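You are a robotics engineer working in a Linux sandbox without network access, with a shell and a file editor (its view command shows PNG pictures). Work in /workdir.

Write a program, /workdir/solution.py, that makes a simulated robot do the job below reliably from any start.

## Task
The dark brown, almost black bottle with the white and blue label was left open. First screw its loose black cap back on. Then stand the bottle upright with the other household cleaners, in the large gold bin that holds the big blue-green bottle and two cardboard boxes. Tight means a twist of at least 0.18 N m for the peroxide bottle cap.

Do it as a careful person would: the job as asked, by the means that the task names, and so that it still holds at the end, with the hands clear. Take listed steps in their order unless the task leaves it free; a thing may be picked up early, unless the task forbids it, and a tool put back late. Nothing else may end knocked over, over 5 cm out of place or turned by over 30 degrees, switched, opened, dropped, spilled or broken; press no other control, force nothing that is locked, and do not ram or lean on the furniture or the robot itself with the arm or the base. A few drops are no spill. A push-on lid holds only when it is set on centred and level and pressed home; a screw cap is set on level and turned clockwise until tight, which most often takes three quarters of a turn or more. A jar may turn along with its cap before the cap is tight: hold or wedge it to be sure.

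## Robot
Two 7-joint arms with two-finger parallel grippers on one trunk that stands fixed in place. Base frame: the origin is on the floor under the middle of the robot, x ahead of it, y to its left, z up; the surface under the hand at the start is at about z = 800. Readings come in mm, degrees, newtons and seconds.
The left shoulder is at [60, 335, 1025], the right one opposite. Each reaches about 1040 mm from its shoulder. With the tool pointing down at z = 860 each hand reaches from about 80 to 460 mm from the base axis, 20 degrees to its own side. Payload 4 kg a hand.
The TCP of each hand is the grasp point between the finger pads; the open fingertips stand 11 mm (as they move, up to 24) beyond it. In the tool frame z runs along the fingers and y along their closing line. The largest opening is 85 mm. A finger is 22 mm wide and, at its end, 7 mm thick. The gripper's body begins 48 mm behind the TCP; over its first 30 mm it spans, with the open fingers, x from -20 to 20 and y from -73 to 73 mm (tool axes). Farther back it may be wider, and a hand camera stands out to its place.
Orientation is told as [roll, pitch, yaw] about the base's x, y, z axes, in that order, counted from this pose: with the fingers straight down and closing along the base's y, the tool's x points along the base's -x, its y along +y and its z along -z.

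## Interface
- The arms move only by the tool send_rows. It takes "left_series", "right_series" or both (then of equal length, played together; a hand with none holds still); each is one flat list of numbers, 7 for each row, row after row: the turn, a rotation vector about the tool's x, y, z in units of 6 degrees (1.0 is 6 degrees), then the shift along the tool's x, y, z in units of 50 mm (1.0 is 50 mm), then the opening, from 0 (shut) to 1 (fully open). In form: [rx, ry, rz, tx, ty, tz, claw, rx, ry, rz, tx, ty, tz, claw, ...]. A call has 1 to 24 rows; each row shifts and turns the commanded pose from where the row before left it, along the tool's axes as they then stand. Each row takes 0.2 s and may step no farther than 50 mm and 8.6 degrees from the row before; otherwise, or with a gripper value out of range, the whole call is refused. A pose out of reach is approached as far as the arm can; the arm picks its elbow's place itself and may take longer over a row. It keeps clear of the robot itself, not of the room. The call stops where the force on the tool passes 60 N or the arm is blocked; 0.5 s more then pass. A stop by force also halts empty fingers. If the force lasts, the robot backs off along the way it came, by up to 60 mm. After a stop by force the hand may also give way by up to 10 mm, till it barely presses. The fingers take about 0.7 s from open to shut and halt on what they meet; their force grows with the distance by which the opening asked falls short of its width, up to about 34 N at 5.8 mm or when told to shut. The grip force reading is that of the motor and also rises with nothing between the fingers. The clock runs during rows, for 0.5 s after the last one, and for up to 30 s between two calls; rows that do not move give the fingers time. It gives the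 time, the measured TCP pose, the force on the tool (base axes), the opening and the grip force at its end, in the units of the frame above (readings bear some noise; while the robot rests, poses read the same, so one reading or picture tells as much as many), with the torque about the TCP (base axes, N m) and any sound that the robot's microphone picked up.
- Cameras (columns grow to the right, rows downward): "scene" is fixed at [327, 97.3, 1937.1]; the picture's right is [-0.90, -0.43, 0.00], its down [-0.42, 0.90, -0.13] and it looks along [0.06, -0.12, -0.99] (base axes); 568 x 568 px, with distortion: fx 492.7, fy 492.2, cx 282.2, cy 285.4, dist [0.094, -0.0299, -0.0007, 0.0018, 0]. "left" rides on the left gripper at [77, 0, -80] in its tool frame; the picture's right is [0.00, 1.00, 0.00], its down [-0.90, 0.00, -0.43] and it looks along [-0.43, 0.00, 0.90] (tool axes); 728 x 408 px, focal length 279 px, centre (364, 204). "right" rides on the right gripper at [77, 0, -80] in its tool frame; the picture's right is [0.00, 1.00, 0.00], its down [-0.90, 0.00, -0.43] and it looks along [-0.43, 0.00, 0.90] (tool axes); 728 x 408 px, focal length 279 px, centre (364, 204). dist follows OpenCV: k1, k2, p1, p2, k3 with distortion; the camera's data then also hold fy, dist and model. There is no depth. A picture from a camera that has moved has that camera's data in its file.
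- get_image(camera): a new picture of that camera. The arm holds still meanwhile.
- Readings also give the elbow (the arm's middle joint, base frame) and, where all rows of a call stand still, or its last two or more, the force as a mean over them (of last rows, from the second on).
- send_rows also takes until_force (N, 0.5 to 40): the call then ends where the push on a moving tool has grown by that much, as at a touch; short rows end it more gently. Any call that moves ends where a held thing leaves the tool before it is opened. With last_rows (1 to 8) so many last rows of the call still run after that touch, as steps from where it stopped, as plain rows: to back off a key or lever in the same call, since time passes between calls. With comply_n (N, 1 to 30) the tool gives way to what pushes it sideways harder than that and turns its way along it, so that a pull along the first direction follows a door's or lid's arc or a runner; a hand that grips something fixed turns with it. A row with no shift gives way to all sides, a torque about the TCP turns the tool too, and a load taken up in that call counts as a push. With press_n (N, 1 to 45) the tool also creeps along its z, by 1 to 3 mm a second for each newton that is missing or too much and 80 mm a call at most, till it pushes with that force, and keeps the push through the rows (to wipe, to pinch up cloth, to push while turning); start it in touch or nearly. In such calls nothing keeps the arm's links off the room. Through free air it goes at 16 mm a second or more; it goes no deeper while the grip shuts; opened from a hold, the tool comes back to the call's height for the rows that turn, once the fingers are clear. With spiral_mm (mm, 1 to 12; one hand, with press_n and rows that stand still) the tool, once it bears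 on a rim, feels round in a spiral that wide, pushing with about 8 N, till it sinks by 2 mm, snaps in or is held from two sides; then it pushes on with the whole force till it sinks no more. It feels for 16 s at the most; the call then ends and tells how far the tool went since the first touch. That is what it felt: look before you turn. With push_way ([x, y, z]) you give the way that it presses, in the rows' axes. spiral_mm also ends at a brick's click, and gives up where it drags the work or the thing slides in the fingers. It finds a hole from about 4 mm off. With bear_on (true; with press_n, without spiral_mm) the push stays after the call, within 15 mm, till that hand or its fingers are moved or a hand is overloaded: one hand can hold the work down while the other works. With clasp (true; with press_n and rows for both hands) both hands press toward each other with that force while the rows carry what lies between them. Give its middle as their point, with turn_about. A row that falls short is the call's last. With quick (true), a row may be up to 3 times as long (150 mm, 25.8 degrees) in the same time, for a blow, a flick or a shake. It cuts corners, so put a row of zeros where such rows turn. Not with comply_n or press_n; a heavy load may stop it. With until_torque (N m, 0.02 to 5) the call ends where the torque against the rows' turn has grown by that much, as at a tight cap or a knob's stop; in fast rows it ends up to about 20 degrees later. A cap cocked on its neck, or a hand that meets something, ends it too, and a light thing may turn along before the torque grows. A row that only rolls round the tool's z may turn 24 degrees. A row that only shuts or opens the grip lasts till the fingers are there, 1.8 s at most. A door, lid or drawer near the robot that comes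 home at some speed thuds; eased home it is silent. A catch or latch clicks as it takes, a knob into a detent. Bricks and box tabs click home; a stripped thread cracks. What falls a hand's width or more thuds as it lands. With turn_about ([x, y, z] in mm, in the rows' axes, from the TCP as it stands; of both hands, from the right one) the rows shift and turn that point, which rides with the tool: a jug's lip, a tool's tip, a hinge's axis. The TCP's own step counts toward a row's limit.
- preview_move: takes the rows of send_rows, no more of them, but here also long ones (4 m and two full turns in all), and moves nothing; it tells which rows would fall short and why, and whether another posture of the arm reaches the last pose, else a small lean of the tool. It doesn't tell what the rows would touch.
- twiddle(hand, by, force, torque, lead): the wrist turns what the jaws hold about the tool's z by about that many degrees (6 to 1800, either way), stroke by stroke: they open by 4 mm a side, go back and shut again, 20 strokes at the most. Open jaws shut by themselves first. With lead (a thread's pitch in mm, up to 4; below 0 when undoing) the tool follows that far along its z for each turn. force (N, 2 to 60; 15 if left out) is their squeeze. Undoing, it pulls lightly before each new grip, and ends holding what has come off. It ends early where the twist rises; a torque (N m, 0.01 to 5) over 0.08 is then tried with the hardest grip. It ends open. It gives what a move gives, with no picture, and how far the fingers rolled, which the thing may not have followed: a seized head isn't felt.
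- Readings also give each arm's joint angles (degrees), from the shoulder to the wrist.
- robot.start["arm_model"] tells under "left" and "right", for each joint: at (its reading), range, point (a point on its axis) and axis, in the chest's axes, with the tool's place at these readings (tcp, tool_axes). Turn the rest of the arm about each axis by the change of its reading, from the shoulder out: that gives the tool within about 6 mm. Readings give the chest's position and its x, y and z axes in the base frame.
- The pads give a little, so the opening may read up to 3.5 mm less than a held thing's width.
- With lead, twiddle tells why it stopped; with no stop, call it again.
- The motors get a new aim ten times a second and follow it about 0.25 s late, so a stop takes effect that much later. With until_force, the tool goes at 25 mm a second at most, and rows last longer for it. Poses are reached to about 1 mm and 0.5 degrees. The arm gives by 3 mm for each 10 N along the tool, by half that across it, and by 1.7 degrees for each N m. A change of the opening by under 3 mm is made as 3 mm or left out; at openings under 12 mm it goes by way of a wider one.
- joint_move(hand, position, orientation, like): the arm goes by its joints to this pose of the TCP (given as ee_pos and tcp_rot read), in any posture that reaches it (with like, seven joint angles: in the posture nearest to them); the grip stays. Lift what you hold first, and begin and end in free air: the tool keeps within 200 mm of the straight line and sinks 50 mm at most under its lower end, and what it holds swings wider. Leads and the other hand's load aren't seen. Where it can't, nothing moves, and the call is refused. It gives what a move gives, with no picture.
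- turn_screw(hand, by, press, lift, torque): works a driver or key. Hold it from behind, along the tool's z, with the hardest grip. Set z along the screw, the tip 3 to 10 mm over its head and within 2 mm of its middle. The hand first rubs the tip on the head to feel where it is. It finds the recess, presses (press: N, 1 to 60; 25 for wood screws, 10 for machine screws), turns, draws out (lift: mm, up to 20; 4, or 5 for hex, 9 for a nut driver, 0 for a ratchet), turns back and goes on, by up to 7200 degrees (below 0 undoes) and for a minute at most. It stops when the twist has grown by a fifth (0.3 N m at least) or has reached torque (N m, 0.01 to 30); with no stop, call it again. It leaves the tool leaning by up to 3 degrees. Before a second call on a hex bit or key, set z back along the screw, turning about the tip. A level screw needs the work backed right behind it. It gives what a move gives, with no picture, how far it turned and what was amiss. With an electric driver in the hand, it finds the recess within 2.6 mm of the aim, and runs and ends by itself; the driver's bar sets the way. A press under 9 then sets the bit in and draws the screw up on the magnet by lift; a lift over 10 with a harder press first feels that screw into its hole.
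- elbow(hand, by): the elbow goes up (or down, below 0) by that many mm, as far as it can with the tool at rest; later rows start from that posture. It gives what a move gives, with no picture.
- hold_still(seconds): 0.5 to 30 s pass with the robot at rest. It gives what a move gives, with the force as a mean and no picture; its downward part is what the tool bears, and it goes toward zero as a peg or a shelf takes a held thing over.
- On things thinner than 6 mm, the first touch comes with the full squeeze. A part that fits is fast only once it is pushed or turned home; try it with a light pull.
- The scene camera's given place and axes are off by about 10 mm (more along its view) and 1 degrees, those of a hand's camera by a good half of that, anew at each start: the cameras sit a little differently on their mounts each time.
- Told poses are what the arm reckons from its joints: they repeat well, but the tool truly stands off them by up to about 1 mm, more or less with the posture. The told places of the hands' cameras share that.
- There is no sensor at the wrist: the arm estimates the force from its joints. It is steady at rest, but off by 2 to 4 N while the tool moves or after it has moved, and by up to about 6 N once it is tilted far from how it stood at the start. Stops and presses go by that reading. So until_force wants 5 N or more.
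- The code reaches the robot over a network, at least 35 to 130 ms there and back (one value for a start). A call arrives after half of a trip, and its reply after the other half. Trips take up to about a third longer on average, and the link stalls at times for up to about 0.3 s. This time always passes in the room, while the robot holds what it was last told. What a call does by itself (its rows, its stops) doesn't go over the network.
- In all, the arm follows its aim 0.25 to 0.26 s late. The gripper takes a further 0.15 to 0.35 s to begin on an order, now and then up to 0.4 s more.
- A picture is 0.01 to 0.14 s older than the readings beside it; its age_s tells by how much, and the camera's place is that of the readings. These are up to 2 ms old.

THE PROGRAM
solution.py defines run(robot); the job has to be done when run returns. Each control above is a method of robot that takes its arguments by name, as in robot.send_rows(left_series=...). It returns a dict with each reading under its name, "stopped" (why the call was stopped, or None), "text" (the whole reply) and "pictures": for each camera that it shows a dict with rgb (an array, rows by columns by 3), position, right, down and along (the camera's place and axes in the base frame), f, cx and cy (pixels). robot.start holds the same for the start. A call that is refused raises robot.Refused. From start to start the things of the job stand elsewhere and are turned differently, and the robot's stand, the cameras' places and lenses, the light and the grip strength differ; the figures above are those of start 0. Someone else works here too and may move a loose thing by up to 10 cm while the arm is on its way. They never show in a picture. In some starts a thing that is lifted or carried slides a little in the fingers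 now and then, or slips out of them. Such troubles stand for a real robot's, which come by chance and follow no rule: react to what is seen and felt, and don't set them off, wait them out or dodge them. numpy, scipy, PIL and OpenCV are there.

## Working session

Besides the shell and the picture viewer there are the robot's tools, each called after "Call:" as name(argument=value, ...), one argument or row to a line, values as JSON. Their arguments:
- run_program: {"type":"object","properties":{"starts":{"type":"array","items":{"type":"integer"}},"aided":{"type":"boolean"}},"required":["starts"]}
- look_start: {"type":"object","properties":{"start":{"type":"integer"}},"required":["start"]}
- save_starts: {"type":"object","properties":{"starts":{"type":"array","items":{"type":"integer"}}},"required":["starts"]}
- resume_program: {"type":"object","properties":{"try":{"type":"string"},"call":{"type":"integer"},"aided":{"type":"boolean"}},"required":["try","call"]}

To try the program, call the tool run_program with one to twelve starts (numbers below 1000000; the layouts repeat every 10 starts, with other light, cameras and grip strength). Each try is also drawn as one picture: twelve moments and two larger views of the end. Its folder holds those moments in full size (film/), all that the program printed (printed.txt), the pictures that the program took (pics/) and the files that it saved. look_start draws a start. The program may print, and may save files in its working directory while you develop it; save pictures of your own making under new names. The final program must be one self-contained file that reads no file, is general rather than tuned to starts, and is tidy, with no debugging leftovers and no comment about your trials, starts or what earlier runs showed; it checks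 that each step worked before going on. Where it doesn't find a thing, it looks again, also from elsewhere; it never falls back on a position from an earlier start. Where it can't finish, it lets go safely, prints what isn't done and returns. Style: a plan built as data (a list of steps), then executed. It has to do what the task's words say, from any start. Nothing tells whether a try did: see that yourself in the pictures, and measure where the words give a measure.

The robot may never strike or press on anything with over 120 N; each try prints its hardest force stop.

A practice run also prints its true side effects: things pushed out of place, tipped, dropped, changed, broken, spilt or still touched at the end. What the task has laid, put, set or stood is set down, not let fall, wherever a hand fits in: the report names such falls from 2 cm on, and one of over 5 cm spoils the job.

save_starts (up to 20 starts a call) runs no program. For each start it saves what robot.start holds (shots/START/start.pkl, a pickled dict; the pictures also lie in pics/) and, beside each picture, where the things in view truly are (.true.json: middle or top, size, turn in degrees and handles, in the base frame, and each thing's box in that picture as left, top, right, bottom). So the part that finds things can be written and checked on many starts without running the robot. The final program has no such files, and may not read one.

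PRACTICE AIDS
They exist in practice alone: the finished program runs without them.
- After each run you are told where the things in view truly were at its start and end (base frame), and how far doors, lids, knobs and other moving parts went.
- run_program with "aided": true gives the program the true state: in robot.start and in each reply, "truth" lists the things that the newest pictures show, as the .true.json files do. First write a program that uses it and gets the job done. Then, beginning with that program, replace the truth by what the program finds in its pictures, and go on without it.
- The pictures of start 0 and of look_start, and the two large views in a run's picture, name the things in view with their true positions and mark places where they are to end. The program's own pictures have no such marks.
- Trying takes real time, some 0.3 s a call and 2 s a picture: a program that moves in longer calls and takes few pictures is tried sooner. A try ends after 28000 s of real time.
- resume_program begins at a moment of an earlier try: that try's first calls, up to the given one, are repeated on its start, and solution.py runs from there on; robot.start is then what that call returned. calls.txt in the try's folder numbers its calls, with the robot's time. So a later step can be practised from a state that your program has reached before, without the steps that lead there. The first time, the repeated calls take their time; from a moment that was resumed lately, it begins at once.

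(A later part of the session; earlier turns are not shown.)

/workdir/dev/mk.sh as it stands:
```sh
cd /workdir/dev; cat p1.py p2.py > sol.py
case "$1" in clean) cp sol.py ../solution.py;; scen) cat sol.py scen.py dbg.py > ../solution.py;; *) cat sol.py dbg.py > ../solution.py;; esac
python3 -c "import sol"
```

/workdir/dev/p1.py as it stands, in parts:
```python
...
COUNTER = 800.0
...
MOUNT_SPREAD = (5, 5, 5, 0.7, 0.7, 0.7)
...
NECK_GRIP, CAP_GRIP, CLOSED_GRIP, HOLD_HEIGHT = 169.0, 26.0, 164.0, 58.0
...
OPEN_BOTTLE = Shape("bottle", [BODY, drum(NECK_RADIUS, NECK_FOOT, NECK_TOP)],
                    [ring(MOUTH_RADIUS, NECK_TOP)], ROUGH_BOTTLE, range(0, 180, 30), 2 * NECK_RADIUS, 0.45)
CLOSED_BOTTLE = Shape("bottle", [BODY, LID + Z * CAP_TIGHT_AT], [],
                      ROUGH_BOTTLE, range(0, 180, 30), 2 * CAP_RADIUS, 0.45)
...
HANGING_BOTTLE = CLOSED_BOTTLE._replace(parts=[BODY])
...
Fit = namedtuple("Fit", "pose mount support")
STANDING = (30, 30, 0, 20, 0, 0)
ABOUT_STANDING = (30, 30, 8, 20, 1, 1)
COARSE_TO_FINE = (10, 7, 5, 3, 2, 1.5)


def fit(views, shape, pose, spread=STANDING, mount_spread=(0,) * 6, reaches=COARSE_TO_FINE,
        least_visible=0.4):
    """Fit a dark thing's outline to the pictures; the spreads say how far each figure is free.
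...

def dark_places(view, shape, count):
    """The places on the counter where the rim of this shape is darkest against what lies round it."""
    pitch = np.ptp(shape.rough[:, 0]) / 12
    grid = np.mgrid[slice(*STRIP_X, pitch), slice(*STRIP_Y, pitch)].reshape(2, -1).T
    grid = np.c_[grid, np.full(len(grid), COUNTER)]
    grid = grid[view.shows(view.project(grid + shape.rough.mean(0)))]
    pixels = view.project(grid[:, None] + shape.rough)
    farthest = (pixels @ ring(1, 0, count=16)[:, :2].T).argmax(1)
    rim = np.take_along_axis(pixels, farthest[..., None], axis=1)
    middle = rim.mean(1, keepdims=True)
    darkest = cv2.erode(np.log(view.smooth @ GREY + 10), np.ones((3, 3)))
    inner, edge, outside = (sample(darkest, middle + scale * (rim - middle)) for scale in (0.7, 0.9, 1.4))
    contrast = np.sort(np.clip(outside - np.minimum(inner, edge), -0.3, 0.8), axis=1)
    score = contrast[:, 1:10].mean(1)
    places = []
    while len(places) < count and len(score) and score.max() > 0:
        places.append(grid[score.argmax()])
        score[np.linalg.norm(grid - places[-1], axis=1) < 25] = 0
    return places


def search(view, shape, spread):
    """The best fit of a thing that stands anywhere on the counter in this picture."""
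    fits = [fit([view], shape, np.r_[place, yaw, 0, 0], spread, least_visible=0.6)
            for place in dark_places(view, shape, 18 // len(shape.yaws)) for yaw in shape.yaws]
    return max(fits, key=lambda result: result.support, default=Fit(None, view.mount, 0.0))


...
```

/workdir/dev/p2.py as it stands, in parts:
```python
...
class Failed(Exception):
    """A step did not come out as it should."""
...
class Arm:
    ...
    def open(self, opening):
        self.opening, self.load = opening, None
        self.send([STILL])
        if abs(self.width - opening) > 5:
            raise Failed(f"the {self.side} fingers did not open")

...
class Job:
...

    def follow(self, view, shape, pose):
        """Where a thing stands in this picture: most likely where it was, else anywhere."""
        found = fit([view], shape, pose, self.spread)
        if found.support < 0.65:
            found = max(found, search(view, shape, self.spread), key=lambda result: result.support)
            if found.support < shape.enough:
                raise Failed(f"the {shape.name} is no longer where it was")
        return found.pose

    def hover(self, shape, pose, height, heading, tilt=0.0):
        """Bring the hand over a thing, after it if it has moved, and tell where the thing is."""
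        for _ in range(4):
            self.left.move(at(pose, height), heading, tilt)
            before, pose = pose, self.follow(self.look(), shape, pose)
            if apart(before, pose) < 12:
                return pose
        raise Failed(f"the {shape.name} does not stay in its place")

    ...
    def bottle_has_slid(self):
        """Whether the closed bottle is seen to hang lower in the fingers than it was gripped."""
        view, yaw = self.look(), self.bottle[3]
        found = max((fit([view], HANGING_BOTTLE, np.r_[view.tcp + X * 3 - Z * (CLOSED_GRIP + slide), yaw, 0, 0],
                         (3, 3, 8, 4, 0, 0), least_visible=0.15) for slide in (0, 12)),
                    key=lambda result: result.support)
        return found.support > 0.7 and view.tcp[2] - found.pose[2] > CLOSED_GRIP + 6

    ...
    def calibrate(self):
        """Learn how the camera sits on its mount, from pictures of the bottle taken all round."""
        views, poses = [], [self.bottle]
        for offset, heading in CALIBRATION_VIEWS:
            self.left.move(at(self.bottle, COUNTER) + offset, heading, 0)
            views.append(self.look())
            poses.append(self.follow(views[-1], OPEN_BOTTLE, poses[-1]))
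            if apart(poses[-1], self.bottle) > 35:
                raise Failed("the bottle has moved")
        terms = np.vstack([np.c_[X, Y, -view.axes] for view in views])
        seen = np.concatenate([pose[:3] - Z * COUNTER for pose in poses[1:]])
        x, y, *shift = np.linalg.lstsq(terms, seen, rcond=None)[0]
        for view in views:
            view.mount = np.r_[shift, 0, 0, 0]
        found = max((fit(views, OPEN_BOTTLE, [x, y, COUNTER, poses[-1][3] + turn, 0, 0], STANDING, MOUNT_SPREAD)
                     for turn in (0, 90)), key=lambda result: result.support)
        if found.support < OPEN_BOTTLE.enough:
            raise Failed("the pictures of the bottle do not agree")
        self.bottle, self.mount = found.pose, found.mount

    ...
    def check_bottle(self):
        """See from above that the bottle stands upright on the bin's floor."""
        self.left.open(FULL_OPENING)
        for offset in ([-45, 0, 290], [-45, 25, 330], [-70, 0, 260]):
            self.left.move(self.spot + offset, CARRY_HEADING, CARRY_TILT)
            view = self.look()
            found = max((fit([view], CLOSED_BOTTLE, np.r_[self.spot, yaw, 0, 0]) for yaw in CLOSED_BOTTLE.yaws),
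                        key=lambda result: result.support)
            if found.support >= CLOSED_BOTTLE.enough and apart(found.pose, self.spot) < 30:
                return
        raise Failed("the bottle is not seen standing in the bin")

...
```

```bash
cd /workdir/dev; python3 - <<'E'
def rep(a,b):
    global p
    assert p.count(a)==1,(p.count(a),a)
    p=p.replace(a,b)
p=open('p2.py').read()
a=p.index("    def follow(self, view"); b=p.index("    def hover(")
p=p[:a]+'''    def best_fit(self, view, shape, pose):
        """A thing in this picture: most likely where it was, else anywhere."""
        found = fit([view], shape, pose, self.spread)
        if found.support >= CLEAR_SUPPORT:
            return found
        return best_of([found, search(view, shape, self.spread)])

    def follow(self, view, shape, pose):
        found = self.best_fit(view, shape, pose)
        if found.support < min(shape.enough, CLEAR_SUPPORT):
            raise Failed(f"the {shape.name} is no longer where it was")
        return found.pose

'''+p[b:]
rep("poses.append(self.follow(views[-1], OPEN_BOTTLE, poses[-1]))","poses.append(self.best_fit(views[-1], OPEN_BOTTLE, poses[-1]).pose)")
rep('''        found = max((fit(views, OPEN_BOTTLE, [x, y, COUNTER, poses[-1][3] + turn, 0, 0], STANDING, MOUNT_SPREAD)
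                     for turn in (0, 90)), key=lambda result: result.support)
''','''        found = best_of(fit(views, OPEN_BOTTLE, [x, y, COUNTER, yaw, 0, 0], STANDING, MOUNT_SPREAD)
                        for yaw in (poses[1][3], poses[1][3] + 90, poses[-1][3]))
''')
rep('''        found = max((fit([view], HANGING_BOTTLE, np.r_[view.tcp + X * 3 - Z * (CLOSED_GRIP + slide), yaw, 0, 0],
                         (3, 3, 8, 4, 0, 0), least_visible=0.15) for slide in (0, 12)),
                    key=lambda result: result.support)
        return found.support > 0.7 and''','''        foot = view.tcp + X * 3 - Z * CLOSED_GRIP
        found = best_of(fit([view], HANGING_BOTTLE, np.r_[foot - Z * slide, yaw, 0, 0], (3, 3, 8, 4, 0, 0),
                            least_visible=0.15) for slide in (0, 12))
        return found.support > 0.7 and''')
rep('''            found = max((fit([view], CLOSED_BOTTLE, np.r_[self.spot, yaw, 0, 0]) for yaw in CLOSED_BOTTLE.yaws),
                        key=lambda result: result.support)
''','''            found = best_of(fit([view], CLOSED_BOTTLE, np.r_[self.spot, yaw, 0, 0]) for yaw in CLOSED_BOTTLE.yaws)
''')
open('p2.py','w').write(p)
p=open('p1.py').read()
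rep('''COARSE_TO_FINE = (10, 7, 5, 3, 2, 1.5)
''','''COARSE_TO_FINE = (10, 7, 5, 3, 2, 1.5)
CLEAR_SUPPORT = 0.65
''')
rep('''def dark_places(''','''def best_of(fits):
    return max(fits, key=lambda found: found.support, default=Fit(None, None, 0.0))


def dark_places(''')
rep('''    fits = [fit([view], shape, np.r_[place, yaw, 0, 0], spread, least_visible=0.6)
            for place in dark_places(view, shape, 18 // len(shape.yaws)) for yaw in shape.yaws]
    return max(fits, key=lambda result: result.support, default=Fit(None, view.mount, 0.0))
''','''    return best_of(fit([view], shape, np.r_[place, yaw, 0, 0], spread, least_visible=0.6)
                   for place in dark_places(view, shape, 18 // len(shape.yaws)) for yaw in shape.yaws)
''')
open('p1.py','w').write(p)
E
sh mk.sh; awk 'length>115' sol.py | head; wc -l sol.py
```

```text
        return self.can_be_held() and ("cap on" in self.reached or abs(self.bottle[1] - self.cap[1]) > CAP_ROOM - 10)
1010 sol.py
```

Call:
run_program(
  starts=[20,21,22,23,24,25,26,27,28,29],
)

```text
start 20: the program ran to its end; ended at 240 s after 128 calls; force stops 0; side effects: none; picture: runs/016_start20/film.png
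truly, at the start (base frame, mm): peroxide bottle middle [300.0, 55.0, 880.0], turned -92.0 degrees; household cleaner bin top [855.0, 58.0, 803.0], turned -90.0 degrees; small sanitizer bottle pump middle [485.0, 164.0, 959.0], slid to -0.0 (shut 0.0, open 13.0); pine hand soap bottle pump middle [494.0, 248.0, 973.0], slid to -0.0 (shut 0.0, open 13.0); pumpkin hand wash bottle pump middle [566.0, 243.0, 977.0], slid to -0.0 (shut 0.0, open 13.0); large sanitizer bottle pump middle [642.0, 165.0, 1054.0], slid to -0.0 (shut 0.0, open 13.0); sanitizer spray bottle trigger middle [508.0, 208.0, 916.0], turned to -0.0 degrees (shut 0.0, open 20.0); small sanitizer bottle middle [489.0, 158.0, 869.0], turned -90.0 degrees; sanitizer spray bottle middle [521.0, 200.0, 875.0], turned -90.0 degrees; cleaning rag middle [470.0, -174.0, 836.0], its own corners [[500.0, -101.0, 806.0], [496.0, -104.0, 805.0], [492.0, -104.0, 804.0], [482.0, -101.0, 804.0]], 11% lying open; pine hand soap bottle middle [499.0, 246.0, 876.0], turned -80.0 degrees; foaming soap bottle pump middle [638.0, 252.0, 956.0], slid to -0.0 (shut 0.0, open 13.0); cleaning rag middle [483.0, -177.0, 836.0], its own corners [[514.0, -109.0, 805.0], [511.0, -111.0, 804.0], [507.0, -111.0, 804.0], [501.0, -108.0, 807.0]], 13% lying open; cleaning rag middle [495.0, -171.0, 835.0], its own corners [[529.0, -106.0, 805.0], [526.0, -109.0, 804.0], [522.0, -109.0, 804.0], [516.0, -106.0, 806.0]], 15% lying open; red checked tin middle [607.0, 159.0, 895.0], turned -91.0 degrees; cleaning rag middle [509.0, -174.0, 834.0], its own corners [[544.0, -101.0, 805.0], [541.0, -104.0, 804.0], [537.0, -104.0, 804.0], [531.0, -101.0, 807.0]], 16% lying open
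truly, at the end (base frame, mm): peroxide bottle middle [792.0, 20.0, 883.0], turned -89.0 degrees; household cleaner bin top [855.0, 58.0, 803.0], turned -90.0 degrees; small sanitizer bottle pump middle [485.0, 164.0, 959.0], slid to -0.0 (shut 0.0, open 13.0); large sanitizer bottle pump middle [642.0, 165.0, 1054.0], slid to -0.0 (shut 0.0, open 13.0); pine hand soap bottle pump middle [494.0, 248.0, 973.0], slid to -0.0 (shut 0.0, open 13.0); cleaning rag middle [484.0, -429.0, 805.0], its own corners [[420.0, -362.0, 801.0], [419.0, -366.0, 803.0], [416.0, -367.0, 805.0], [425.0, -361.0, 808.0]], 27% lying open; pumpkin hand wash bottle pump middle [566.0, 243.0, 977.0], slid to -0.0 (shut 0.0, open 13.0); sanitizer spray bottle trigger middle [508.0, 208.0, 916.0], turned to -0.0 degrees (shut 0.0, open 20.0); dish wand handle middle [572.0, 53.0, 870.0], turned 0.0 degrees; toothbrush middle [557.0, 74.0, 866.0], turned 0.0 degrees; toothbrush middle [563.0, 88.0, 867.0], turned 0.0 degrees; scrub sponge middle [485.0, -590.0, 811.0]; small sanitizer bottle middle [489.0, 158.0, 869.0], turned -90.0 degrees; red checked tin middle [607.0, 159.0, 895.0], turned -91.0 degrees; scrubbing glove middle [548.0, -18.0, 845.0]; wrapped white sponge pack middle [655.0, -17.0, 890.0]
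truly, parts that move: small sanitizer bottle pump slides from 0 (shut) to 13 (open) mm: -0 at the start, -0 to -0 on the way, -0 at the end; pine hand soap bottle pump slides from 0 (shut) to 13 (open) mm: -0 at the start, -0 to -0 on the way, -0 at the end; pumpkin hand wash bottle pump slides from 0 (shut) to 13 (open) mm: -0 at the start, -0 to -0 on the way, -0 at the end; large sanitizer bottle pump slides from 0 (shut) to 13 (open) mm: -0 at the start, -0 to -0 on the way, -0 at the end; sanitizer spray bottle trigger turns from 0 (shut) to 20 (open) degrees: -0 at the start, -0 to -0 on the way, -0 at the end; foaming soap bottle pump slides from 0 (shut) to 13 (open) mm: -0 at the start, -0 to -0 on the way, -0 at the end; dashboard spray button slides from 0 (shut) to 5 (open) mm: -0 at the start, -0 to -0 on the way, -0 at the end; degreaser spray bottle trigger turns from 0 (shut) to 20 (open) degrees: -0 at the start, -0 to -0 on the way, -0 at the end
Done: the closed bottle stands in the bin.

start 21: the program ran to its end; ended at 233 s after 127 calls; force stops 0; side effects: none; picture: runs/016_start21/film.png
truly, at the start (base frame, mm): peroxide bottle middle [321.0, 86.0, 880.0], turned 118.0 degrees; household cleaner bin top [855.0, 108.0, 803.0], turned -90.0 degrees; small sanitizer bottle pump middle [485.0, 214.0, 959.0], slid to -0.0 (shut 0.0, open 13.0); pine hand soap bottle pump middle [494.0, 298.0, 973.0], slid to -0.0 (shut 0.0, open 13.0); pumpkin hand wash bottle pump middle [566.0, 293.0, 977.0], slid to -0.0 (shut 0.0, open 13.0); sanitizer spray bottle trigger middle [508.0, 258.0, 916.0], turned to -0.0 degrees (shut 0.0, open 20.0); large sanitizer bottle pump middle [642.0, 215.0, 1054.0], slid to -0.0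 (shut 0.0, open 13.0); small sanitizer bottle middle [489.0, 208.0, 869.0], turned -90.0 degrees; sanitizer spray bottle middle [521.0, 250.0, 875.0], turned -90.0 degrees; pine hand soap bottle middle [499.0, 296.0, 876.0], turned -80.0 degrees; foaming soap bottle pump middle [638.0, 302.0, 956.0], slid to -0.0 (shut 0.0, open 13.0); red checked tin middle [607.0, 209.0, 895.0], turned -91.0 degrees; pumpkin hand wash bottle middle [567.0, 298.0, 878.0], turned -80.0 degrees; toothbrush middle [563.0, 138.0, 867.0], turned 0.0 degrees; toothbrush middle [557.0, 124.0, 866.0], turned 0.0 degrees; dish wand handle middle [572.0, 103.0, 870.0], turned 0.0 degrees
truly, at the end (base frame, mm): peroxide bottle middle [789.0, 69.0, 883.0], turned 90.0 degrees; household cleaner bin top [855.0, 108.0, 803.0], turned -90.0 degrees; small sanitizer bottle pump middle [485.0, 214.0, 959.0], slid to -0.0 (shut 0.0, open 13.0); large sanitizer bottle pump middle [642.0, 215.0, 1054.0], slid to -0.0 (shut 0.0, open 13.0); pine hand soap bottle pump middle [494.0, 298.0, 973.0], slid to -0.0 (shut 0.0, open 13.0); pumpkin hand wash bottle pump middle [566.0, 293.0, 977.0], slid to -0.0 (shut 0.0, open 13.0); cleaning rag middle [484.0, -379.0, 805.0], its own corners [[420.0, -312.0, 801.0], [419.0, -315.0, 803.0], [416.0, -317.0, 805.0], [425.0, -311.0, 808.0]], 27% lying open; scrub sponge middle [485.0, -540.0, 811.0]; dish wand handle middle [572.0, 103.0, 870.0], turned 0.0 degrees; toothbrush middle [557.0, 124.0, 866.0], turned 0.0 degrees; toothbrush middle [563.0, 138.0, 867.0], turned 0.0 degrees; small sanitizer bottle middle [489.0, 208.0, 869.0], turned -90.0 degrees; red checked tin middle [607.0, 209.0, 895.0], turned -91.0 degrees; scrubbing glove middle [548.0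, 32.0, 845.0]; wrapped white sponge pack middle [655.0, 33.0, 890.0]; scrubber basket middle [572.0, 62.0, 859.0], turned -90.0 degrees
truly, parts that move: small sanitizer bottle pump slides from 0 (shut) to 13 (open) mm: -0 at the start, -0 to -0 on the way, -0 at the end; pine hand soap bottle pump slides from 0 (shut) to 13 (open) mm: -0 at the start, -0 to -0 on the way, -0 at the end; pumpkin hand wash bottle pump slides from 0 (shut) to 13 (open) mm: -0 at the start, -0 to -0 on the way, -0 at the end; sanitizer spray bottle trigger turns from 0 (shut) to 20 (open) degrees: -0 at the start, -0 to -0 on the way, -0 at the end; large sanitizer bottle pump slides from 0 (shut) to 13 (open) mm: -0 at the start, -0 to -0 on the way, -0 at the end; foaming soap bottle pump slides from 0 (shut) to 13 (open) mm: -0 at the start, -0 to -0 on the way, -0 at the end; staple remover handle turns from 0 (shut) to 16 (open) degrees: -0 at the start, -0 to -0 on the way, -0 at the end; degreaser spray bottle trigger turns from 0 (shut) to 20 (open) degrees: -0 at the start, -0 to -0 on the way, -0 at the end
Done: the closed bottle stands in the bin.

start 22: the program ran to its end; ended at 237 s after 128 calls; force stops 0; side effects: none; picture: runs/016_start22/film.png
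truly, at the start (base frame, mm): peroxide bottle middle [389.0, 53.0, 880.0], turned 130.0 degrees; household cleaner bin top [855.0, 58.0, 803.0], turned -90.0 degrees; small sanitizer bottle pump middle [485.0, 164.0, 959.0], slid to -0.0 (shut 0.0, open 13.0); pine hand soap bottle pump middle [494.0, 248.0, 973.0], slid to -0.0 (shut 0.0, open 13.0); cleaning rag middle [470.0, -174.0, 836.0], its own corners [[500.0, -101.0, 806.0], [496.0, -104.0, 805.0], [492.0, -104.0, 804.0], [482.0, -101.0, 804.0]], 11% lying open; cleaning rag middle [483.0, -177.0, 836.0], its own corners [[514.0, -109.0, 805.0], [511.0, -111.0, 804.0], [507.0, -111.0, 804.0], [501.0, -108.0, 807.0]], 13% lying open; cleaning rag middle [495.0, -171.0, 835.0], its own corners [[529.0, -106.0, 805.0], [526.0, -109.0, 804.0], [522.0, -109.0, 804.0], [516.0, -106.0, 806.0]], 15% lying open; cleaning rag middle [509.0, -174.0, 834.0], its own corners [[544.0, -101.0, 805.0], [541.0, -104.0, 804.0], [537.0, -104.0, 804.0], [531.0, -101.0, 807.0]], 16% lying open; cleaning rag middle [523.0, -176.0, 834.0], its own corners [[559.0, -114.0, 805.0], [556.0, -116.0, 804.0], [552.0, -117.0, 804.0], [546.0, -113.0, 806.0]], 17% lying open; cleaning rag middle [537.0, -171.0, 834.0], its own corners [[575.0, -100.0, 805.0], [571.0, -103.0, 804.0], [567.0, -102.0, 804.0], [560.0, -99.0, 806.0]], 17% lying open; cleaning rag middle [551.0, -174.0, 833.0], its own corners [[590.0, -102.0, 805.0], [587.0, -104.0, 804.0], [583.0, -104.0, 804.0], [576.0, -101.0, 807.0]], 18% lying open; rag basket middle [571.0, -177.0, 859.0], turned -90.0 degrees; sanitizer spray bottle trigger middle [508.0, 208.0, 916.0], turned to -0.0 degrees (shut 0.0, open 20.0); pumpkin hand wash bottle pump middle [566.0, 243.0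, 977.0], slid to -0.0 (shut 0.0, open 13.0); cleaning rag middle [565.0, -177.0, 833.0], its own corners [[605.0, -117.0, 805.0], [602.0, -119.0, 804.0], [598.0, -119.0, 804.0], [591.0, -116.0, 806.0]], 20% lying open; large sanitizer bottle pump middle [642.0, 165.0, 1054.0], slid to -0.0 (shut 0.0, open 13.0)
truly, at the end (base frame, mm): peroxide bottle middle [791.0, 20.0, 883.0], turned 90.0 degrees; household cleaner bin top [855.0, 58.0, 803.0], turned -90.0 degrees; small sanitizer bottle pump middle [485.0, 164.0, 959.0], slid to -0.0 (shut 0.0, open 13.0); large sanitizer bottle pump middle [642.0, 165.0, 1054.0], slid to -0.0 (shut 0.0, open 13.0); pine hand soap bottle pump middle [494.0, 248.0, 973.0], slid to -0.0 (shut 0.0, open 13.0); cleaning rag middle [484.0, -429.0, 805.0], its own corners [[420.0, -362.0, 801.0], [419.0, -366.0, 803.0], [416.0, -367.0, 805.0], [425.0, -361.0, 808.0]], 27% lying open; pumpkin hand wash bottle pump middle [566.0, 243.0, 977.0], slid to -0.0 (shut 0.0, open 13.0); dish wand handle middle [572.0, 53.0, 870.0], turned 0.0 degrees; toothbrush middle [557.0, 74.0, 866.0], turned 0.0 degrees; toothbrush middle [563.0, 88.0, 867.0], turned 0.0 degrees; scrub sponge middle [485.0, -590.0, 811.0]; small sanitizer bottle middle [489.0, 158.0, 869.0], turned -90.0 degrees; red checked tin middle [607.0, 159.0, 895.0], turned -91.0 degrees; scrubbing glove middle [548.0, -18.0, 845.0]; wrapped white sponge pack middle [655.0, -17.0, 890.0]; scrubber basket middle [572.0, 12.0, 859.0], turned -90.0 degrees
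truly, parts that move: small sanitizer bottle pump slides from 0 (shut) to 13 (open) mm: -0 at the start, -0 to -0 on the way, -0 at the end; pine hand soap bottle pump slides from 0 (shut) to 13 (open) mm: -0 at the start, -0 to -0 on the way, -0 at the end; sanitizer spray bottle trigger turns from 0 (shut) to 20 (open) degrees: -0 at the start, -0 to -0 on the way, -0 at the end; pumpkin hand wash bottle pump slides from 0 (shut) to 13 (open) mm: -0 at the start, -0 to -0 on the way, -0 at the end; large sanitizer bottle pump slides from 0 (shut) to 13 (open) mm: -0 at the start, -0 to -0 on the way, -0 at the end; dashboard spray button slides from 0 (shut) to 5 (open) mm: -0 at the start, -0 to -0 on the way, -0 at the end; degreaser spray bottle trigger turns from 0 (shut) to 20 (open) degrees: -0 at the start, -0 to -0 on the way, -0 at the end; foaming soap bottle pump slides from 0 (shut) to 13 (open) mm: -0 at the start, -0 to -0 on the way, -0 at the end
Done: the closed bottle stands in the bin.

start 23: the program ran to its end; ended at 230 s after 125 calls; force stops 0; side effects: none; picture: runs/016_start23/film.png
truly, at the start (base frame, mm): peroxide bottle middle [252.0, 87.0, 880.0], turned -132.0 degrees; household cleaner bin top [855.0, 108.0, 803.0], turned -90.0 degrees; pine hand soap bottle pump middle [494.0, 298.0, 973.0], slid to -0.0 (shut 0.0, open 13.0); small sanitizer bottle pump middle [485.0, 214.0, 959.0], slid to -0.0 (shut 0.0, open 13.0); pumpkin hand wash bottle pump middle [566.0, 293.0, 977.0], slid to -0.0 (shut 0.0, open 13.0); sanitizer spray bottle trigger middle [508.0, 258.0, 916.0], turned to -0.0 degrees (shut 0.0, open 20.0); large sanitizer bottle pump middle [642.0, 215.0, 1054.0], slid to -0.0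 (shut 0.0, open 13.0); cleaning rag middle [470.0, -124.0, 836.0], its own corners [[500.0, -51.0, 806.0], [496.0, -54.0, 805.0], [492.0, -54.0, 804.0], [482.0, -51.0, 804.0]], 11% lying open; cleaning rag middle [483.0, -127.0, 836.0], its own corners [[514.0, -59.0, 805.0], [511.0, -61.0, 804.0], [507.0, -61.0, 804.0], [501.0, -58.0, 807.0]], 13% lying open; pine hand soap bottle middle [499.0, 296.0, 876.0], turned -80.0 degrees; small sanitizer bottle middle [489.0, 208.0, 869.0], turned -90.0 degrees; cleaning rag middle [495.0, -121.0, 835.0], its own corners [[529.0, -56.0, 805.0], [526.0, -59.0, 804.0], [522.0, -59.0, 804.0], [516.0, -56.0, 806.0]], 15% lying open; sanitizer spray bottle middle [521.0, 250.0, 875.0], turned -90.0 degrees; cleaning rag middle [509.0, -124.0, 834.0], its own corners [[544.0, -51.0, 805.0], [541.0, -54.0, 804.0], [538.0, -54.0, 804.0], [531.0, -51.0, 807.0]], 16% lying open; foaming soap bottle pump middle [638.0, 302.0, 956.0], slid to -0.0 (shut 0.0, open 13.0); cleaning rag middle [523.0, -126.0, 834.0], its own corners [[559.0, -64.0, 805.0], [556.0, -66.0, 804.0], [552.0, -67.0, 804.0], [546.0, -63.0, 806.0]], 17% lying open
truly, at the end (base frame, mm): peroxide bottle middle [791.0, 72.0, 883.0], turned -180.0 degrees; household cleaner bin top [855.0, 108.0, 803.0], turned -90.0 degrees; small sanitizer bottle pump middle [485.0, 214.0, 959.0], slid to -0.0 (shut 0.0, open 13.0); large sanitizer bottle pump middle [642.0, 215.0, 1054.0], slid to -0.0 (shut 0.0, open 13.0); pine hand soap bottle pump middle [494.0, 298.0, 973.0], slid to -0.0 (shut 0.0, open 13.0); pumpkin hand wash bottle pump middle [566.0, 293.0, 977.0], slid to -0.0 (shut 0.0, open 13.0); cleaning rag middle [484.0, -379.0, 805.0], its own corners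 [[420.0, -312.0, 801.0], [419.0, -316.0, 803.0], [416.0, -317.0, 805.0], [425.0, -311.0, 808.0]], 27% lying open; scrub sponge middle [485.0, -540.0, 811.0]; dish wand handle middle [572.0, 103.0, 870.0], turned 0.0 degrees; toothbrush middle [557.0, 124.0, 866.0], turned 0.0 degrees; toothbrush middle [563.0, 138.0, 867.0], turned 0.0 degrees; small sanitizer bottle middle [489.0, 208.0, 869.0], turned -90.0 degrees; red checked tin middle [607.0, 209.0, 895.0], turned -91.0 degrees; scrubbing glove middle [548.0, 32.0, 845.0]; wrapped white sponge pack middle [655.0, 33.0, 890.0]; scrubber basket middle [572.0, 62.0, 859.0], turned -90.0 degrees
truly, parts that move: pine hand soap bottle pump slides from 0 (shut) to 13 (open) mm: -0 at the start, -0 to -0 on the way, -0 at the end; small sanitizer bottle pump slides from 0 (shut) to 13 (open) mm: -0 at the start, -0 to -0 on the way, -0 at the end; pumpkin hand wash bottle pump slides from 0 (shut) to 13 (open) mm: -0 at the start, -0 to -0 on the way, -0 at the end; sanitizer spray bottle trigger turns from 0 (shut) to 20 (open) degrees: -0 at the start, -0 to -0 on the way, -0 at the end; large sanitizer bottle pump slides from 0 (shut) to 13 (open) mm: -0 at the start, -0 to -0 on the way, -0 at the end; foaming soap bottle pump slides from 0 (shut) to 13 (open) mm: -0 at the start, -0 to -0 on the way, -0 at the end; staple remover handle turns from 0 (shut) to 16 (open) degrees: -0 at the start, -0 to -0 on the way, -0 at the end; degreaser spray bottle trigger turns from 0 (shut) to 20 (open) degrees: -0 at the start, -0 to -0 on the way, -0 at the end
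Done: the closed bottle stands in the bin.

start 24: the program ran to its end; ended at 234 s after 127 calls; force stops 0; side effects: none; picture: runs/016_start24/film.png
truly, at the start (base frame, mm): peroxide bottle middle [298.0, 19.0, 880.0], turned -128.0 degrees; household cleaner bin top [855.0, 108.0, 803.0], turned -90.0 degrees; small sanitizer bottle pump middle [485.0, 214.0, 959.0], slid to -0.0 (shut 0.0, open 13.0); cleaning rag middle [470.0, -124.0, 836.0], its own corners [[500.0, -51.0, 806.0], [496.0, -54.0, 805.0], [492.0, -54.0, 804.0], [482.0, -51.0, 804.0]], 11% lying open; cleaning rag middle [483.0, -127.0, 836.0], its own corners [[514.0, -59.0, 805.0], [511.0, -61.0, 804.0], [507.0, -61.0, 804.0], [501.0, -58.0, 807.0]], 13% lying open; cleaning rag middle [495.0, -121.0, 835.0], its own corners [[529.0, -56.0, 805.0], [526.0, -59.0, 804.0], [522.0, -59.0, 804.0], [516.0, -56.0, 806.0]], 15% lying open; cleaning rag middle [509.0, -124.0, 834.0], its own corners [[544.0, -51.0, 805.0], [541.0, -54.0, 804.0], [538.0, -54.0, 804.0], [531.0, -51.0, 807.0]], 16% lying open; pine hand soap bottle pump middle [494.0, 298.0, 973.0], slid to -0.0 (shut 0.0, open 13.0); cleaning rag middle [523.0, -126.0, 834.0], its own corners [[559.0, -64.0, 805.0], [556.0, -66.0, 804.0], [552.0, -67.0, 804.0], [546.0, -63.0, 806.0]], 17% lying open; cleaning rag middle [537.0, -121.0, 834.0], its own corners [[575.0, -50.0, 805.0], [571.0, -53.0, 804.0], [567.0, -52.0, 804.0], [560.0, -49.0, 806.0]], 17% lying open; cleaning rag middle [551.0, -124.0, 833.0], its own corners [[590.0, -52.0, 805.0], [587.0, -54.0, 804.0], [583.0, -54.0, 804.0], [576.0, -51.0, 807.0]], 18% lying open; rag basket middle [571.0, -127.0, 859.0], turned -90.0 degrees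; cleaning rag middle [565.0, -127.0, 833.0], its own corners [[605.0, -67.0, 805.0], [602.0, -69.0, 804.0], [598.0, -69.0, 804.0], [591.0, -66.0, 806.0]], 20% lying open; large sanitizer bottle pump middle [642.0, 215.0, 1054.0], slid to -0.0 (shut 0.0, open 13.0); sanitizer spray bottle trigger middle [508.0, 258.0, 916.0], turned to -0.0 degrees (shut 0.0, open 20.0); cleaning rag middle [580.0, -121.0, 832.0], its own corners [[621.0, -55.0, 805.0], [618.0, -58.0, 805.0], [614.0, -57.0, 804.0], [606.0, -54.0, 806.0]], 19% lying open
truly, at the end (base frame, mm): peroxide bottle middle [790.0, 72.0, 883.0], turned -179.0 degrees; household cleaner bin top [855.0, 108.0, 803.0], turned -90.0 degrees; small sanitizer bottle pump middle [485.0, 214.0, 959.0], slid to -0.0 (shut 0.0, open 13.0); large sanitizer bottle pump middle [642.0, 215.0, 1054.0], slid to -0.0 (shut 0.0, open 13.0); pine hand soap bottle pump middle [494.0, 298.0, 973.0], slid to -0.0 (shut 0.0, open 13.0); pumpkin hand wash bottle pump middle [566.0, 293.0, 977.0], slid to -0.0 (shut 0.0, open 13.0); cleaning rag middle [484.0, -379.0, 805.0], its own corners [[420.0, -312.0, 801.0], [419.0, -316.0, 803.0], [416.0, -317.0, 805.0], [425.0, -311.0, 808.0]], 27% lying open; sanitizer spray bottle trigger middle [508.0, 258.0, 916.0], turned to -0.0 degrees (shut 0.0, open 20.0); scrub sponge middle [485.0, -540.0, 811.0]; dish wand handle middle [572.0, 103.0, 870.0], turned 0.0 degrees; toothbrush middle [557.0, 124.0, 866.0], turned 0.0 degrees; toothbrush middle [563.0, 138.0, 867.0], turned 0.0 degrees; small sanitizer bottle middle [489.0, 208.0, 869.0], turned -90.0 degrees; red checked tin middle [607.0, 209.0, 895.0], turned -91.0 degrees; scrubbing glove middle [548.0, 32.0, 845.0]; wrapped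 white sponge pack middle [655.0, 33.0, 890.0]
truly, parts that move: small sanitizer bottle pump slides from 0 (shut) to 13 (open) mm: -0 at the start, -0 to -0 on the way, -0 at the end; pine hand soap bottle pump slides from 0 (shut) to 13 (open) mm: -0 at the start, -0 to -0 on the way, -0 at the end; large sanitizer bottle pump slides from 0 (shut) to 13 (open) mm: -0 at the start, -0 to -0 on the way, -0 at the end; sanitizer spray bottle trigger turns from 0 (shut) to 20 (open) degrees: -0 at the start, -0 to -0 on the way, -0 at the end; pumpkin hand wash bottle pump slides from 0 (shut) to 13 (open) mm: -0 at the start, -0 to -0 on the way, -0 at the end; staple remover handle turns from 0 (shut) to 16 (open) degrees: -0 at the start, -0 to -0 on the way, -0 at the end; degreaser spray bottle trigger turns from 0 (shut) to 20 (open) degrees: -0 at the start, -0 to -0 on the way, -0 at the end; dashboard spray button slides from 0 (shut) to 5 (open) mm: -0 at the start, -0 to -0 on the way, -0 at the end
Done: the closed bottle stands in the bin.

start 25: the program ran to its end; ended at 228 s after 126 calls; force stops 0; side effects: none; picture: runs/016_start25/film.png
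truly, at the start (base frame, mm): peroxide bottle middle [387.0, 89.0, 880.0], turned 163.0 degrees; household cleaner bin top [855.0, 108.0, 803.0], turned -90.0 degrees; pine hand soap bottle pump middle [494.0, 298.0, 973.0], slid to -0.0 (shut 0.0, open 13.0); small sanitizer bottle pump middle [485.0, 214.0, 959.0], slid to -0.0 (shut 0.0, open 13.0); pumpkin hand wash bottle pump middle [566.0, 293.0, 977.0], slid to -0.0 (shut 0.0, open 13.0); large sanitizer bottle pump middle [642.0, 215.0, 1054.0], slid to -0.0 (shut 0.0, open 13.0); sanitizer spray bottle trigger middle [508.0, 258.0, 916.0], turned to -0.0 degrees (shut 0.0, open 20.0); foaming soap bottle pump middle [638.0, 302.0, 956.0], slid to -0.0 (shut 0.0, open 13.0); pine hand soap bottle middle [499.0, 296.0, 876.0], turned -80.0 degrees; sanitizer spray bottle middle [521.0, 250.0, 875.0], turned -90.0 degrees; small sanitizer bottle middle [489.0, 208.0, 869.0], turned -90.0 degrees; pumpkin hand wash bottle middle [567.0, 298.0, 878.0], turned -80.0 degrees; red checked tin middle [607.0, 209.0, 895.0], turned -91.0 degrees; cleaning rag middle [470.0, -124.0, 836.0], its own corners [[500.0, -51.0, 806.0], [496.0, -54.0, 805.0], [492.0, -54.0, 804.0], [482.0, -51.0, 804.0]], 11% lying open; cleaning rag middle [483.0, -127.0, 836.0], its own corners [[514.0, -59.0, 805.0], [511.0, -61.0, 804.0], [507.0, -61.0, 804.0], [501.0, -58.0, 807.0]], 13% lying open; cleaning rag middle [495.0, -121.0, 835.0], its own corners [[529.0, -56.0, 805.0], [526.0, -59.0, 804.0], [522.0, -59.0, 804.0], [516.0, -56.0, 806.0]], 15% lying open
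truly, at the end (base frame, mm): peroxide bottle middle [792.0, 73.0, 883.0], turned -179.0 degrees; household cleaner bin top [855.0, 108.0, 803.0], turned -90.0 degrees; small sanitizer bottle pump middle [485.0, 214.0, 959.0], slid to -0.0 (shut 0.0, open 13.0); large sanitizer bottle pump middle [642.0, 215.0, 1054.0], slid to -0.0 (shut 0.0, open 13.0); pine hand soap bottle pump middle [494.0, 298.0, 973.0], slid to -0.0 (shut 0.0, open 13.0); pumpkin hand wash bottle pump middle [566.0, 293.0, 977.0], slid to -0.0 (shut 0.0, open 13.0); cleaning rag middle [484.0, -379.0, 805.0], its own corners [[420.0, -312.0, 801.0], [419.0, -316.0, 803.0], [416.0, -317.0, 805.0], [425.0, -311.0, 808.0]], 27% lying open; scrub sponge middle [485.0, -540.0, 811.0]; dish wand handle middle [572.0, 103.0, 870.0], turned 0.0 degrees; toothbrush middle [557.0, 124.0, 866.0], turned 0.0 degrees; toothbrush middle [563.0, 138.0, 867.0], turned 0.0 degrees; small sanitizer bottle middle [489.0, 208.0, 869.0], turned -90.0 degrees; red checked tin middle [607.0, 209.0, 895.0], turned -91.0 degrees; scrubbing glove middle [548.0, 32.0, 845.0]; wrapped white sponge pack middle [655.0, 33.0, 890.0]; scrubber basket middle [572.0, 62.0, 859.0], turned -90.0 degrees
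truly, parts that move: pine hand soap bottle pump slides from 0 (shut) to 13 (open) mm: -0 at the start, -0 to -0 on the way, -0 at the end; small sanitizer bottle pump slides from 0 (shut) to 13 (open) mm: -0 at the start, -0 to -0 on the way, -0 at the end; pumpkin hand wash bottle pump slides from 0 (shut) to 13 (open) mm: -0 at the start, -0 to -0 on the way, -0 at the end; large sanitizer bottle pump slides from 0 (shut) to 13 (open) mm: -0 at the start, -0 to -0 on the way, -0 at the end; sanitizer spray bottle trigger turns from 0 (shut) to 20 (open) degrees: -0 at the start, -0 to -0 on the way, -0 at the end; foaming soap bottle pump slides from 0 (shut) to 13 (open) mm: -0 at the start, -0 to -0 on the way, -0 at the end; wheel cleaner spray bottle trigger turns from 0 (shut) to 20 (open) degrees: -0 at the start, -0 to -0 on the way, -0 at the end; dashboard spray button slides from 0 (shut) to 5 (open) mm: -0 at the start, -0 to -0 on the way, -0 at the end
Done: the closed bottle stands in the bin.

start 26: the program ran to its end; ended at 238 s after 128 calls; force stops 0; side effects: none; picture: runs/016_start26/film.png
truly, at the start (base frame, mm): peroxide bottle middle [286.0, 51.0, 880.0], turned -144.0 degrees; household cleaner bin top [855.0, 158.0, 803.0], turned -90.0 degrees; small sanitizer bottle pump middle [485.0, 264.0, 959.0], slid to -0.0 (shut 0.0, open 13.0); pine hand soap bottle pump middle [494.0, 348.0, 973.0], slid to -0.0 (shut 0.0, open 13.0); large sanitizer bottle pump middle [642.0, 265.0, 1054.0], slid to -0.0 (shut 0.0, open 13.0); pumpkin hand wash bottle pump middle [566.0, 343.0, 977.0], slid to -0.0 (shut 0.0, open 13.0); sanitizer spray bottle trigger middle [508.0, 308.0, 916.0], turned to -0.0 degrees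 (shut 0.0, open 20.0); small sanitizer bottle middle [489.0, 258.0, 869.0], turned -90.0 degrees; sanitizer spray bottle middle [521.0, 300.0, 875.0], turned -90.0 degrees; pine hand soap bottle middle [499.0, 346.0, 876.0], turned -80.0 degrees; foaming soap bottle pump middle [638.0, 352.0, 956.0], slid to -0.0 (shut 0.0, open 13.0); cleaning rag middle [470.0, -74.0, 836.0], its own corners [[500.0, -1.0, 806.0], [496.0, -4.0, 805.0], [492.0, -4.0, 804.0], [482.0, -1.0, 804.0]], 11% lying open; cleaning rag middle [483.0, -77.0, 836.0], its own corners [[514.0, -9.0, 805.0], [511.0, -11.0, 804.0], [507.0, -11.0, 804.0], [501.0, -8.0, 807.0]], 13% lying open; red checked tin middle [607.0, 259.0, 895.0], turned -91.0 degrees; cleaning rag middle [495.0, -71.0, 835.0], its own corners [[529.0, -6.0, 805.0], [526.0, -9.0, 804.0], [522.0, -9.0, 804.0], [516.0, -6.0, 806.0]], 15% lying open; cleaning rag middle [509.0, -74.0, 834.0], its own corners [[544.0, -1.0, 805.0], [541.0, -4.0, 804.0], [538.0, -4.0, 804.0], [531.0, -1.0, 807.0]], 16% lying open
truly, at the end (base frame, mm): peroxide bottle middle [790.0, 122.0, 883.0], turned 180.0 degrees; household cleaner bin top [855.0, 158.0, 803.0], turned -90.0 degrees; small sanitizer bottle pump middle [485.0, 264.0, 959.0], slid to -0.0 (shut 0.0, open 13.0); large sanitizer bottle pump middle [642.0, 265.0, 1054.0], slid to -0.0 (shut 0.0, open 13.0); pine hand soap bottle pump middle [494.0, 348.0, 973.0], slid to -0.0 (shut 0.0, open 13.0); pumpkin hand wash bottle pump middle [566.0, 343.0, 977.0], slid to -0.0 (shut 0.0, open 13.0); scrub sponge middle [485.0, -490.0, 811.0]; sanitizer spray bottle trigger middle [508.0, 308.0, 916.0], turned to -0.0 degrees (shut 0.0, open 20.0); cleaning rag middle [484.0, -329.0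, 805.0], its own corners [[420.0, -262.0, 801.0], [419.0, -266.0, 803.0], [416.0, -267.0, 805.0], [425.0, -261.0, 808.0]], 27% lying open; dish wand handle middle [572.0, 153.0, 870.0], turned 0.0 degrees; toothbrush middle [557.0, 174.0, 866.0], turned 0.0 degrees; toothbrush middle [563.0, 188.0, 867.0], turned 0.0 degrees; small sanitizer bottle middle [489.0, 258.0, 869.0], turned -90.0 degrees; red checked tin middle [607.0, 259.0, 895.0], turned -91.0 degrees; scrubbing glove middle [548.0, 82.0, 845.0]; wrapped white sponge pack middle [655.0, 83.0, 890.0]
truly, parts that move: small sanitizer bottle pump slides from 0 (shut) to 13 (open) mm: -0 at the start, -0 to -0 on the way, -0 at the end; pine hand soap bottle pump slides from 0 (shut) to 13 (open) mm: -0 at the start, -0 to -0 on the way, -0 at the end; large sanitizer bottle pump slides from 0 (shut) to 13 (open) mm: -0 at the start, -0 to -0 on the way, -0 at the end; pumpkin hand wash bottle pump slides from 0 (shut) to 13 (open) mm: -0 at the start, -0 to -0 on the way, -0 at the end; sanitizer spray bottle trigger turns from 0 (shut) to 20 (open) degrees: -0 at the start, -0 to -0 on the way, -0 at the end; foaming soap bottle pump slides from 0 (shut) to 13 (open) mm: -0 at the start, -0 to -0 on the way, -0 at the end; staple remover handle turns from 0 (shut) to 16 (open) degrees: -0 at the start, -0 to -0 on the way, -0 at the end; degreaser spray bottle trigger turns from 0 (shut) to 20 (open) degrees: -0 at the start, -0 to -0 on the way, -0 at the end
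Done: the closed bottle stands in the bin.

start 27: the program ran to its end; ended at 232 s after 129 calls; force stops 0; side effects: none; picture: runs/016_start27/film.png
truly, at the start (base frame, mm): peroxide bottle middle [361.0, 129.0, 880.0], turned -47.0 degrees; household cleaner bin top [855.0, 108.0, 803.0], turned -90.0 degrees; pine hand soap bottle pump middle [494.0, 298.0, 973.0], slid to -0.0 (shut 0.0, open 13.0); pumpkin hand wash bottle pump middle [566.0, 293.0, 977.0], slid to -0.0 (shut 0.0, open 13.0); small sanitizer bottle pump middle [485.0, 214.0, 959.0], slid to -0.0 (shut 0.0, open 13.0); sanitizer spray bottle trigger middle [508.0, 258.0, 916.0], turned to -0.0 degrees (shut 0.0, open 20.0); large sanitizer bottle pump middle [642.0, 215.0, 1054.0], slid to -0.0 (shut 0.0, open 13.0); pine hand soap bottle middle [499.0, 296.0, 876.0], turned -80.0 degrees; foaming soap bottle pump middle [638.0, 302.0, 956.0], slid to -0.0 (shut 0.0, open 13.0); sanitizer spray bottle middle [521.0, 250.0, 875.0], turned -90.0 degrees; pumpkin hand wash bottle middle [567.0, 298.0, 878.0], turned -80.0 degrees; small sanitizer bottle middle [489.0, 208.0, 869.0], turned -90.0 degrees; red checked tin middle [607.0, 209.0, 895.0], turned -91.0 degrees; cleaning rag middle [470.0, -124.0, 836.0], its own corners [[500.0, -51.0, 806.0], [496.0, -54.0, 805.0], [492.0, -54.0, 804.0], [482.0, -51.0, 804.0]], 11% lying open; cleaning rag middle [483.0, -127.0, 836.0], its own corners [[514.0, -59.0, 805.0], [511.0, -61.0, 804.0], [507.0, -61.0, 804.0], [501.0, -58.0, 807.0]], 13% lying open; cleaning rag middle [495.0, -121.0, 835.0], its own corners [[529.0, -56.0, 805.0], [526.0, -59.0, 804.0], [522.0, -59.0, 804.0], [516.0, -56.0, 806.0]], 15%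 lying open
truly, at the end (base frame, mm): peroxide bottle middle [789.0, 72.0, 883.0], turned -90.0 degrees; household cleaner bin top [855.0, 108.0, 803.0], turned -90.0 degrees; small sanitizer bottle pump middle [485.0, 214.0, 959.0], slid to -0.0 (shut 0.0, open 13.0); large sanitizer bottle pump middle [642.0, 215.0, 1054.0], slid to -0.0 (shut 0.0, open 13.0); pine hand soap bottle pump middle [494.0, 298.0, 973.0], slid to -0.0 (shut 0.0, open 13.0); pumpkin hand wash bottle pump middle [566.0, 293.0, 977.0], slid to -0.0 (shut 0.0, open 13.0); cleaning rag middle [484.0, -379.0, 805.0], its own corners [[420.0, -312.0, 801.0], [419.0, -316.0, 803.0], [416.0, -317.0, 805.0], [425.0, -311.0, 808.0]], 27% lying open; sanitizer spray bottle trigger middle [508.0, 258.0, 916.0], turned to -0.0 degrees (shut 0.0, open 20.0); scrub sponge middle [485.0, -540.0, 811.0]; dish wand handle middle [572.0, 103.0, 870.0], turned 0.0 degrees; toothbrush middle [557.0, 124.0, 866.0], turned 0.0 degrees; toothbrush middle [563.0, 138.0, 867.0], turned 0.0 degrees; small sanitizer bottle middle [489.0, 208.0, 869.0], turned -90.0 degrees; red checked tin middle [607.0, 209.0, 895.0], turned -91.0 degrees; scrubbing glove middle [548.0, 32.0, 845.0]; wrapped white sponge pack middle [655.0, 33.0, 890.0]
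truly, parts that move: pine hand soap bottle pump slides from 0 (shut) to 13 (open) mm: -0 at the start, -0 to -0 on the way, -0 at the end; pumpkin hand wash bottle pump slides from 0 (shut) to 13 (open) mm: -0 at the start, -0 to -0 on the way, -0 at the end; small sanitizer bottle pump slides from 0 (shut) to 13 (open) mm: -0 at the start, -0 to -0 on the way, -0 at the end; sanitizer spray bottle trigger turns from 0 (shut) to 20 (open) degrees: -0 at the start, -0 to -0 on the way, -0 at the end; large sanitizer bottle pump slides from 0 (shut) to 13 (open) mm: -0 at the start, -0 to -0 on the way, -0 at the end; foaming soap bottle pump slides from 0 (shut) to 13 (open) mm: -0 at the start, -0 to -0 on the way, -0 at the end; wheel cleaner spray bottle trigger turns from 0 (shut) to 20 (open) degrees: -0 at the start, -0 to -0 on the way, -0 at the end; staple remover handle turns from 0 (shut) to 16 (open) degrees: -0 at the start, -0 to -0 on the way, -0 at the end
Done: the closed bottle stands in the bin.

start 28: the program ran to its end; ended at 229 s after 126 calls; force stops 0; side effects: none; picture: runs/016_start28/film.png
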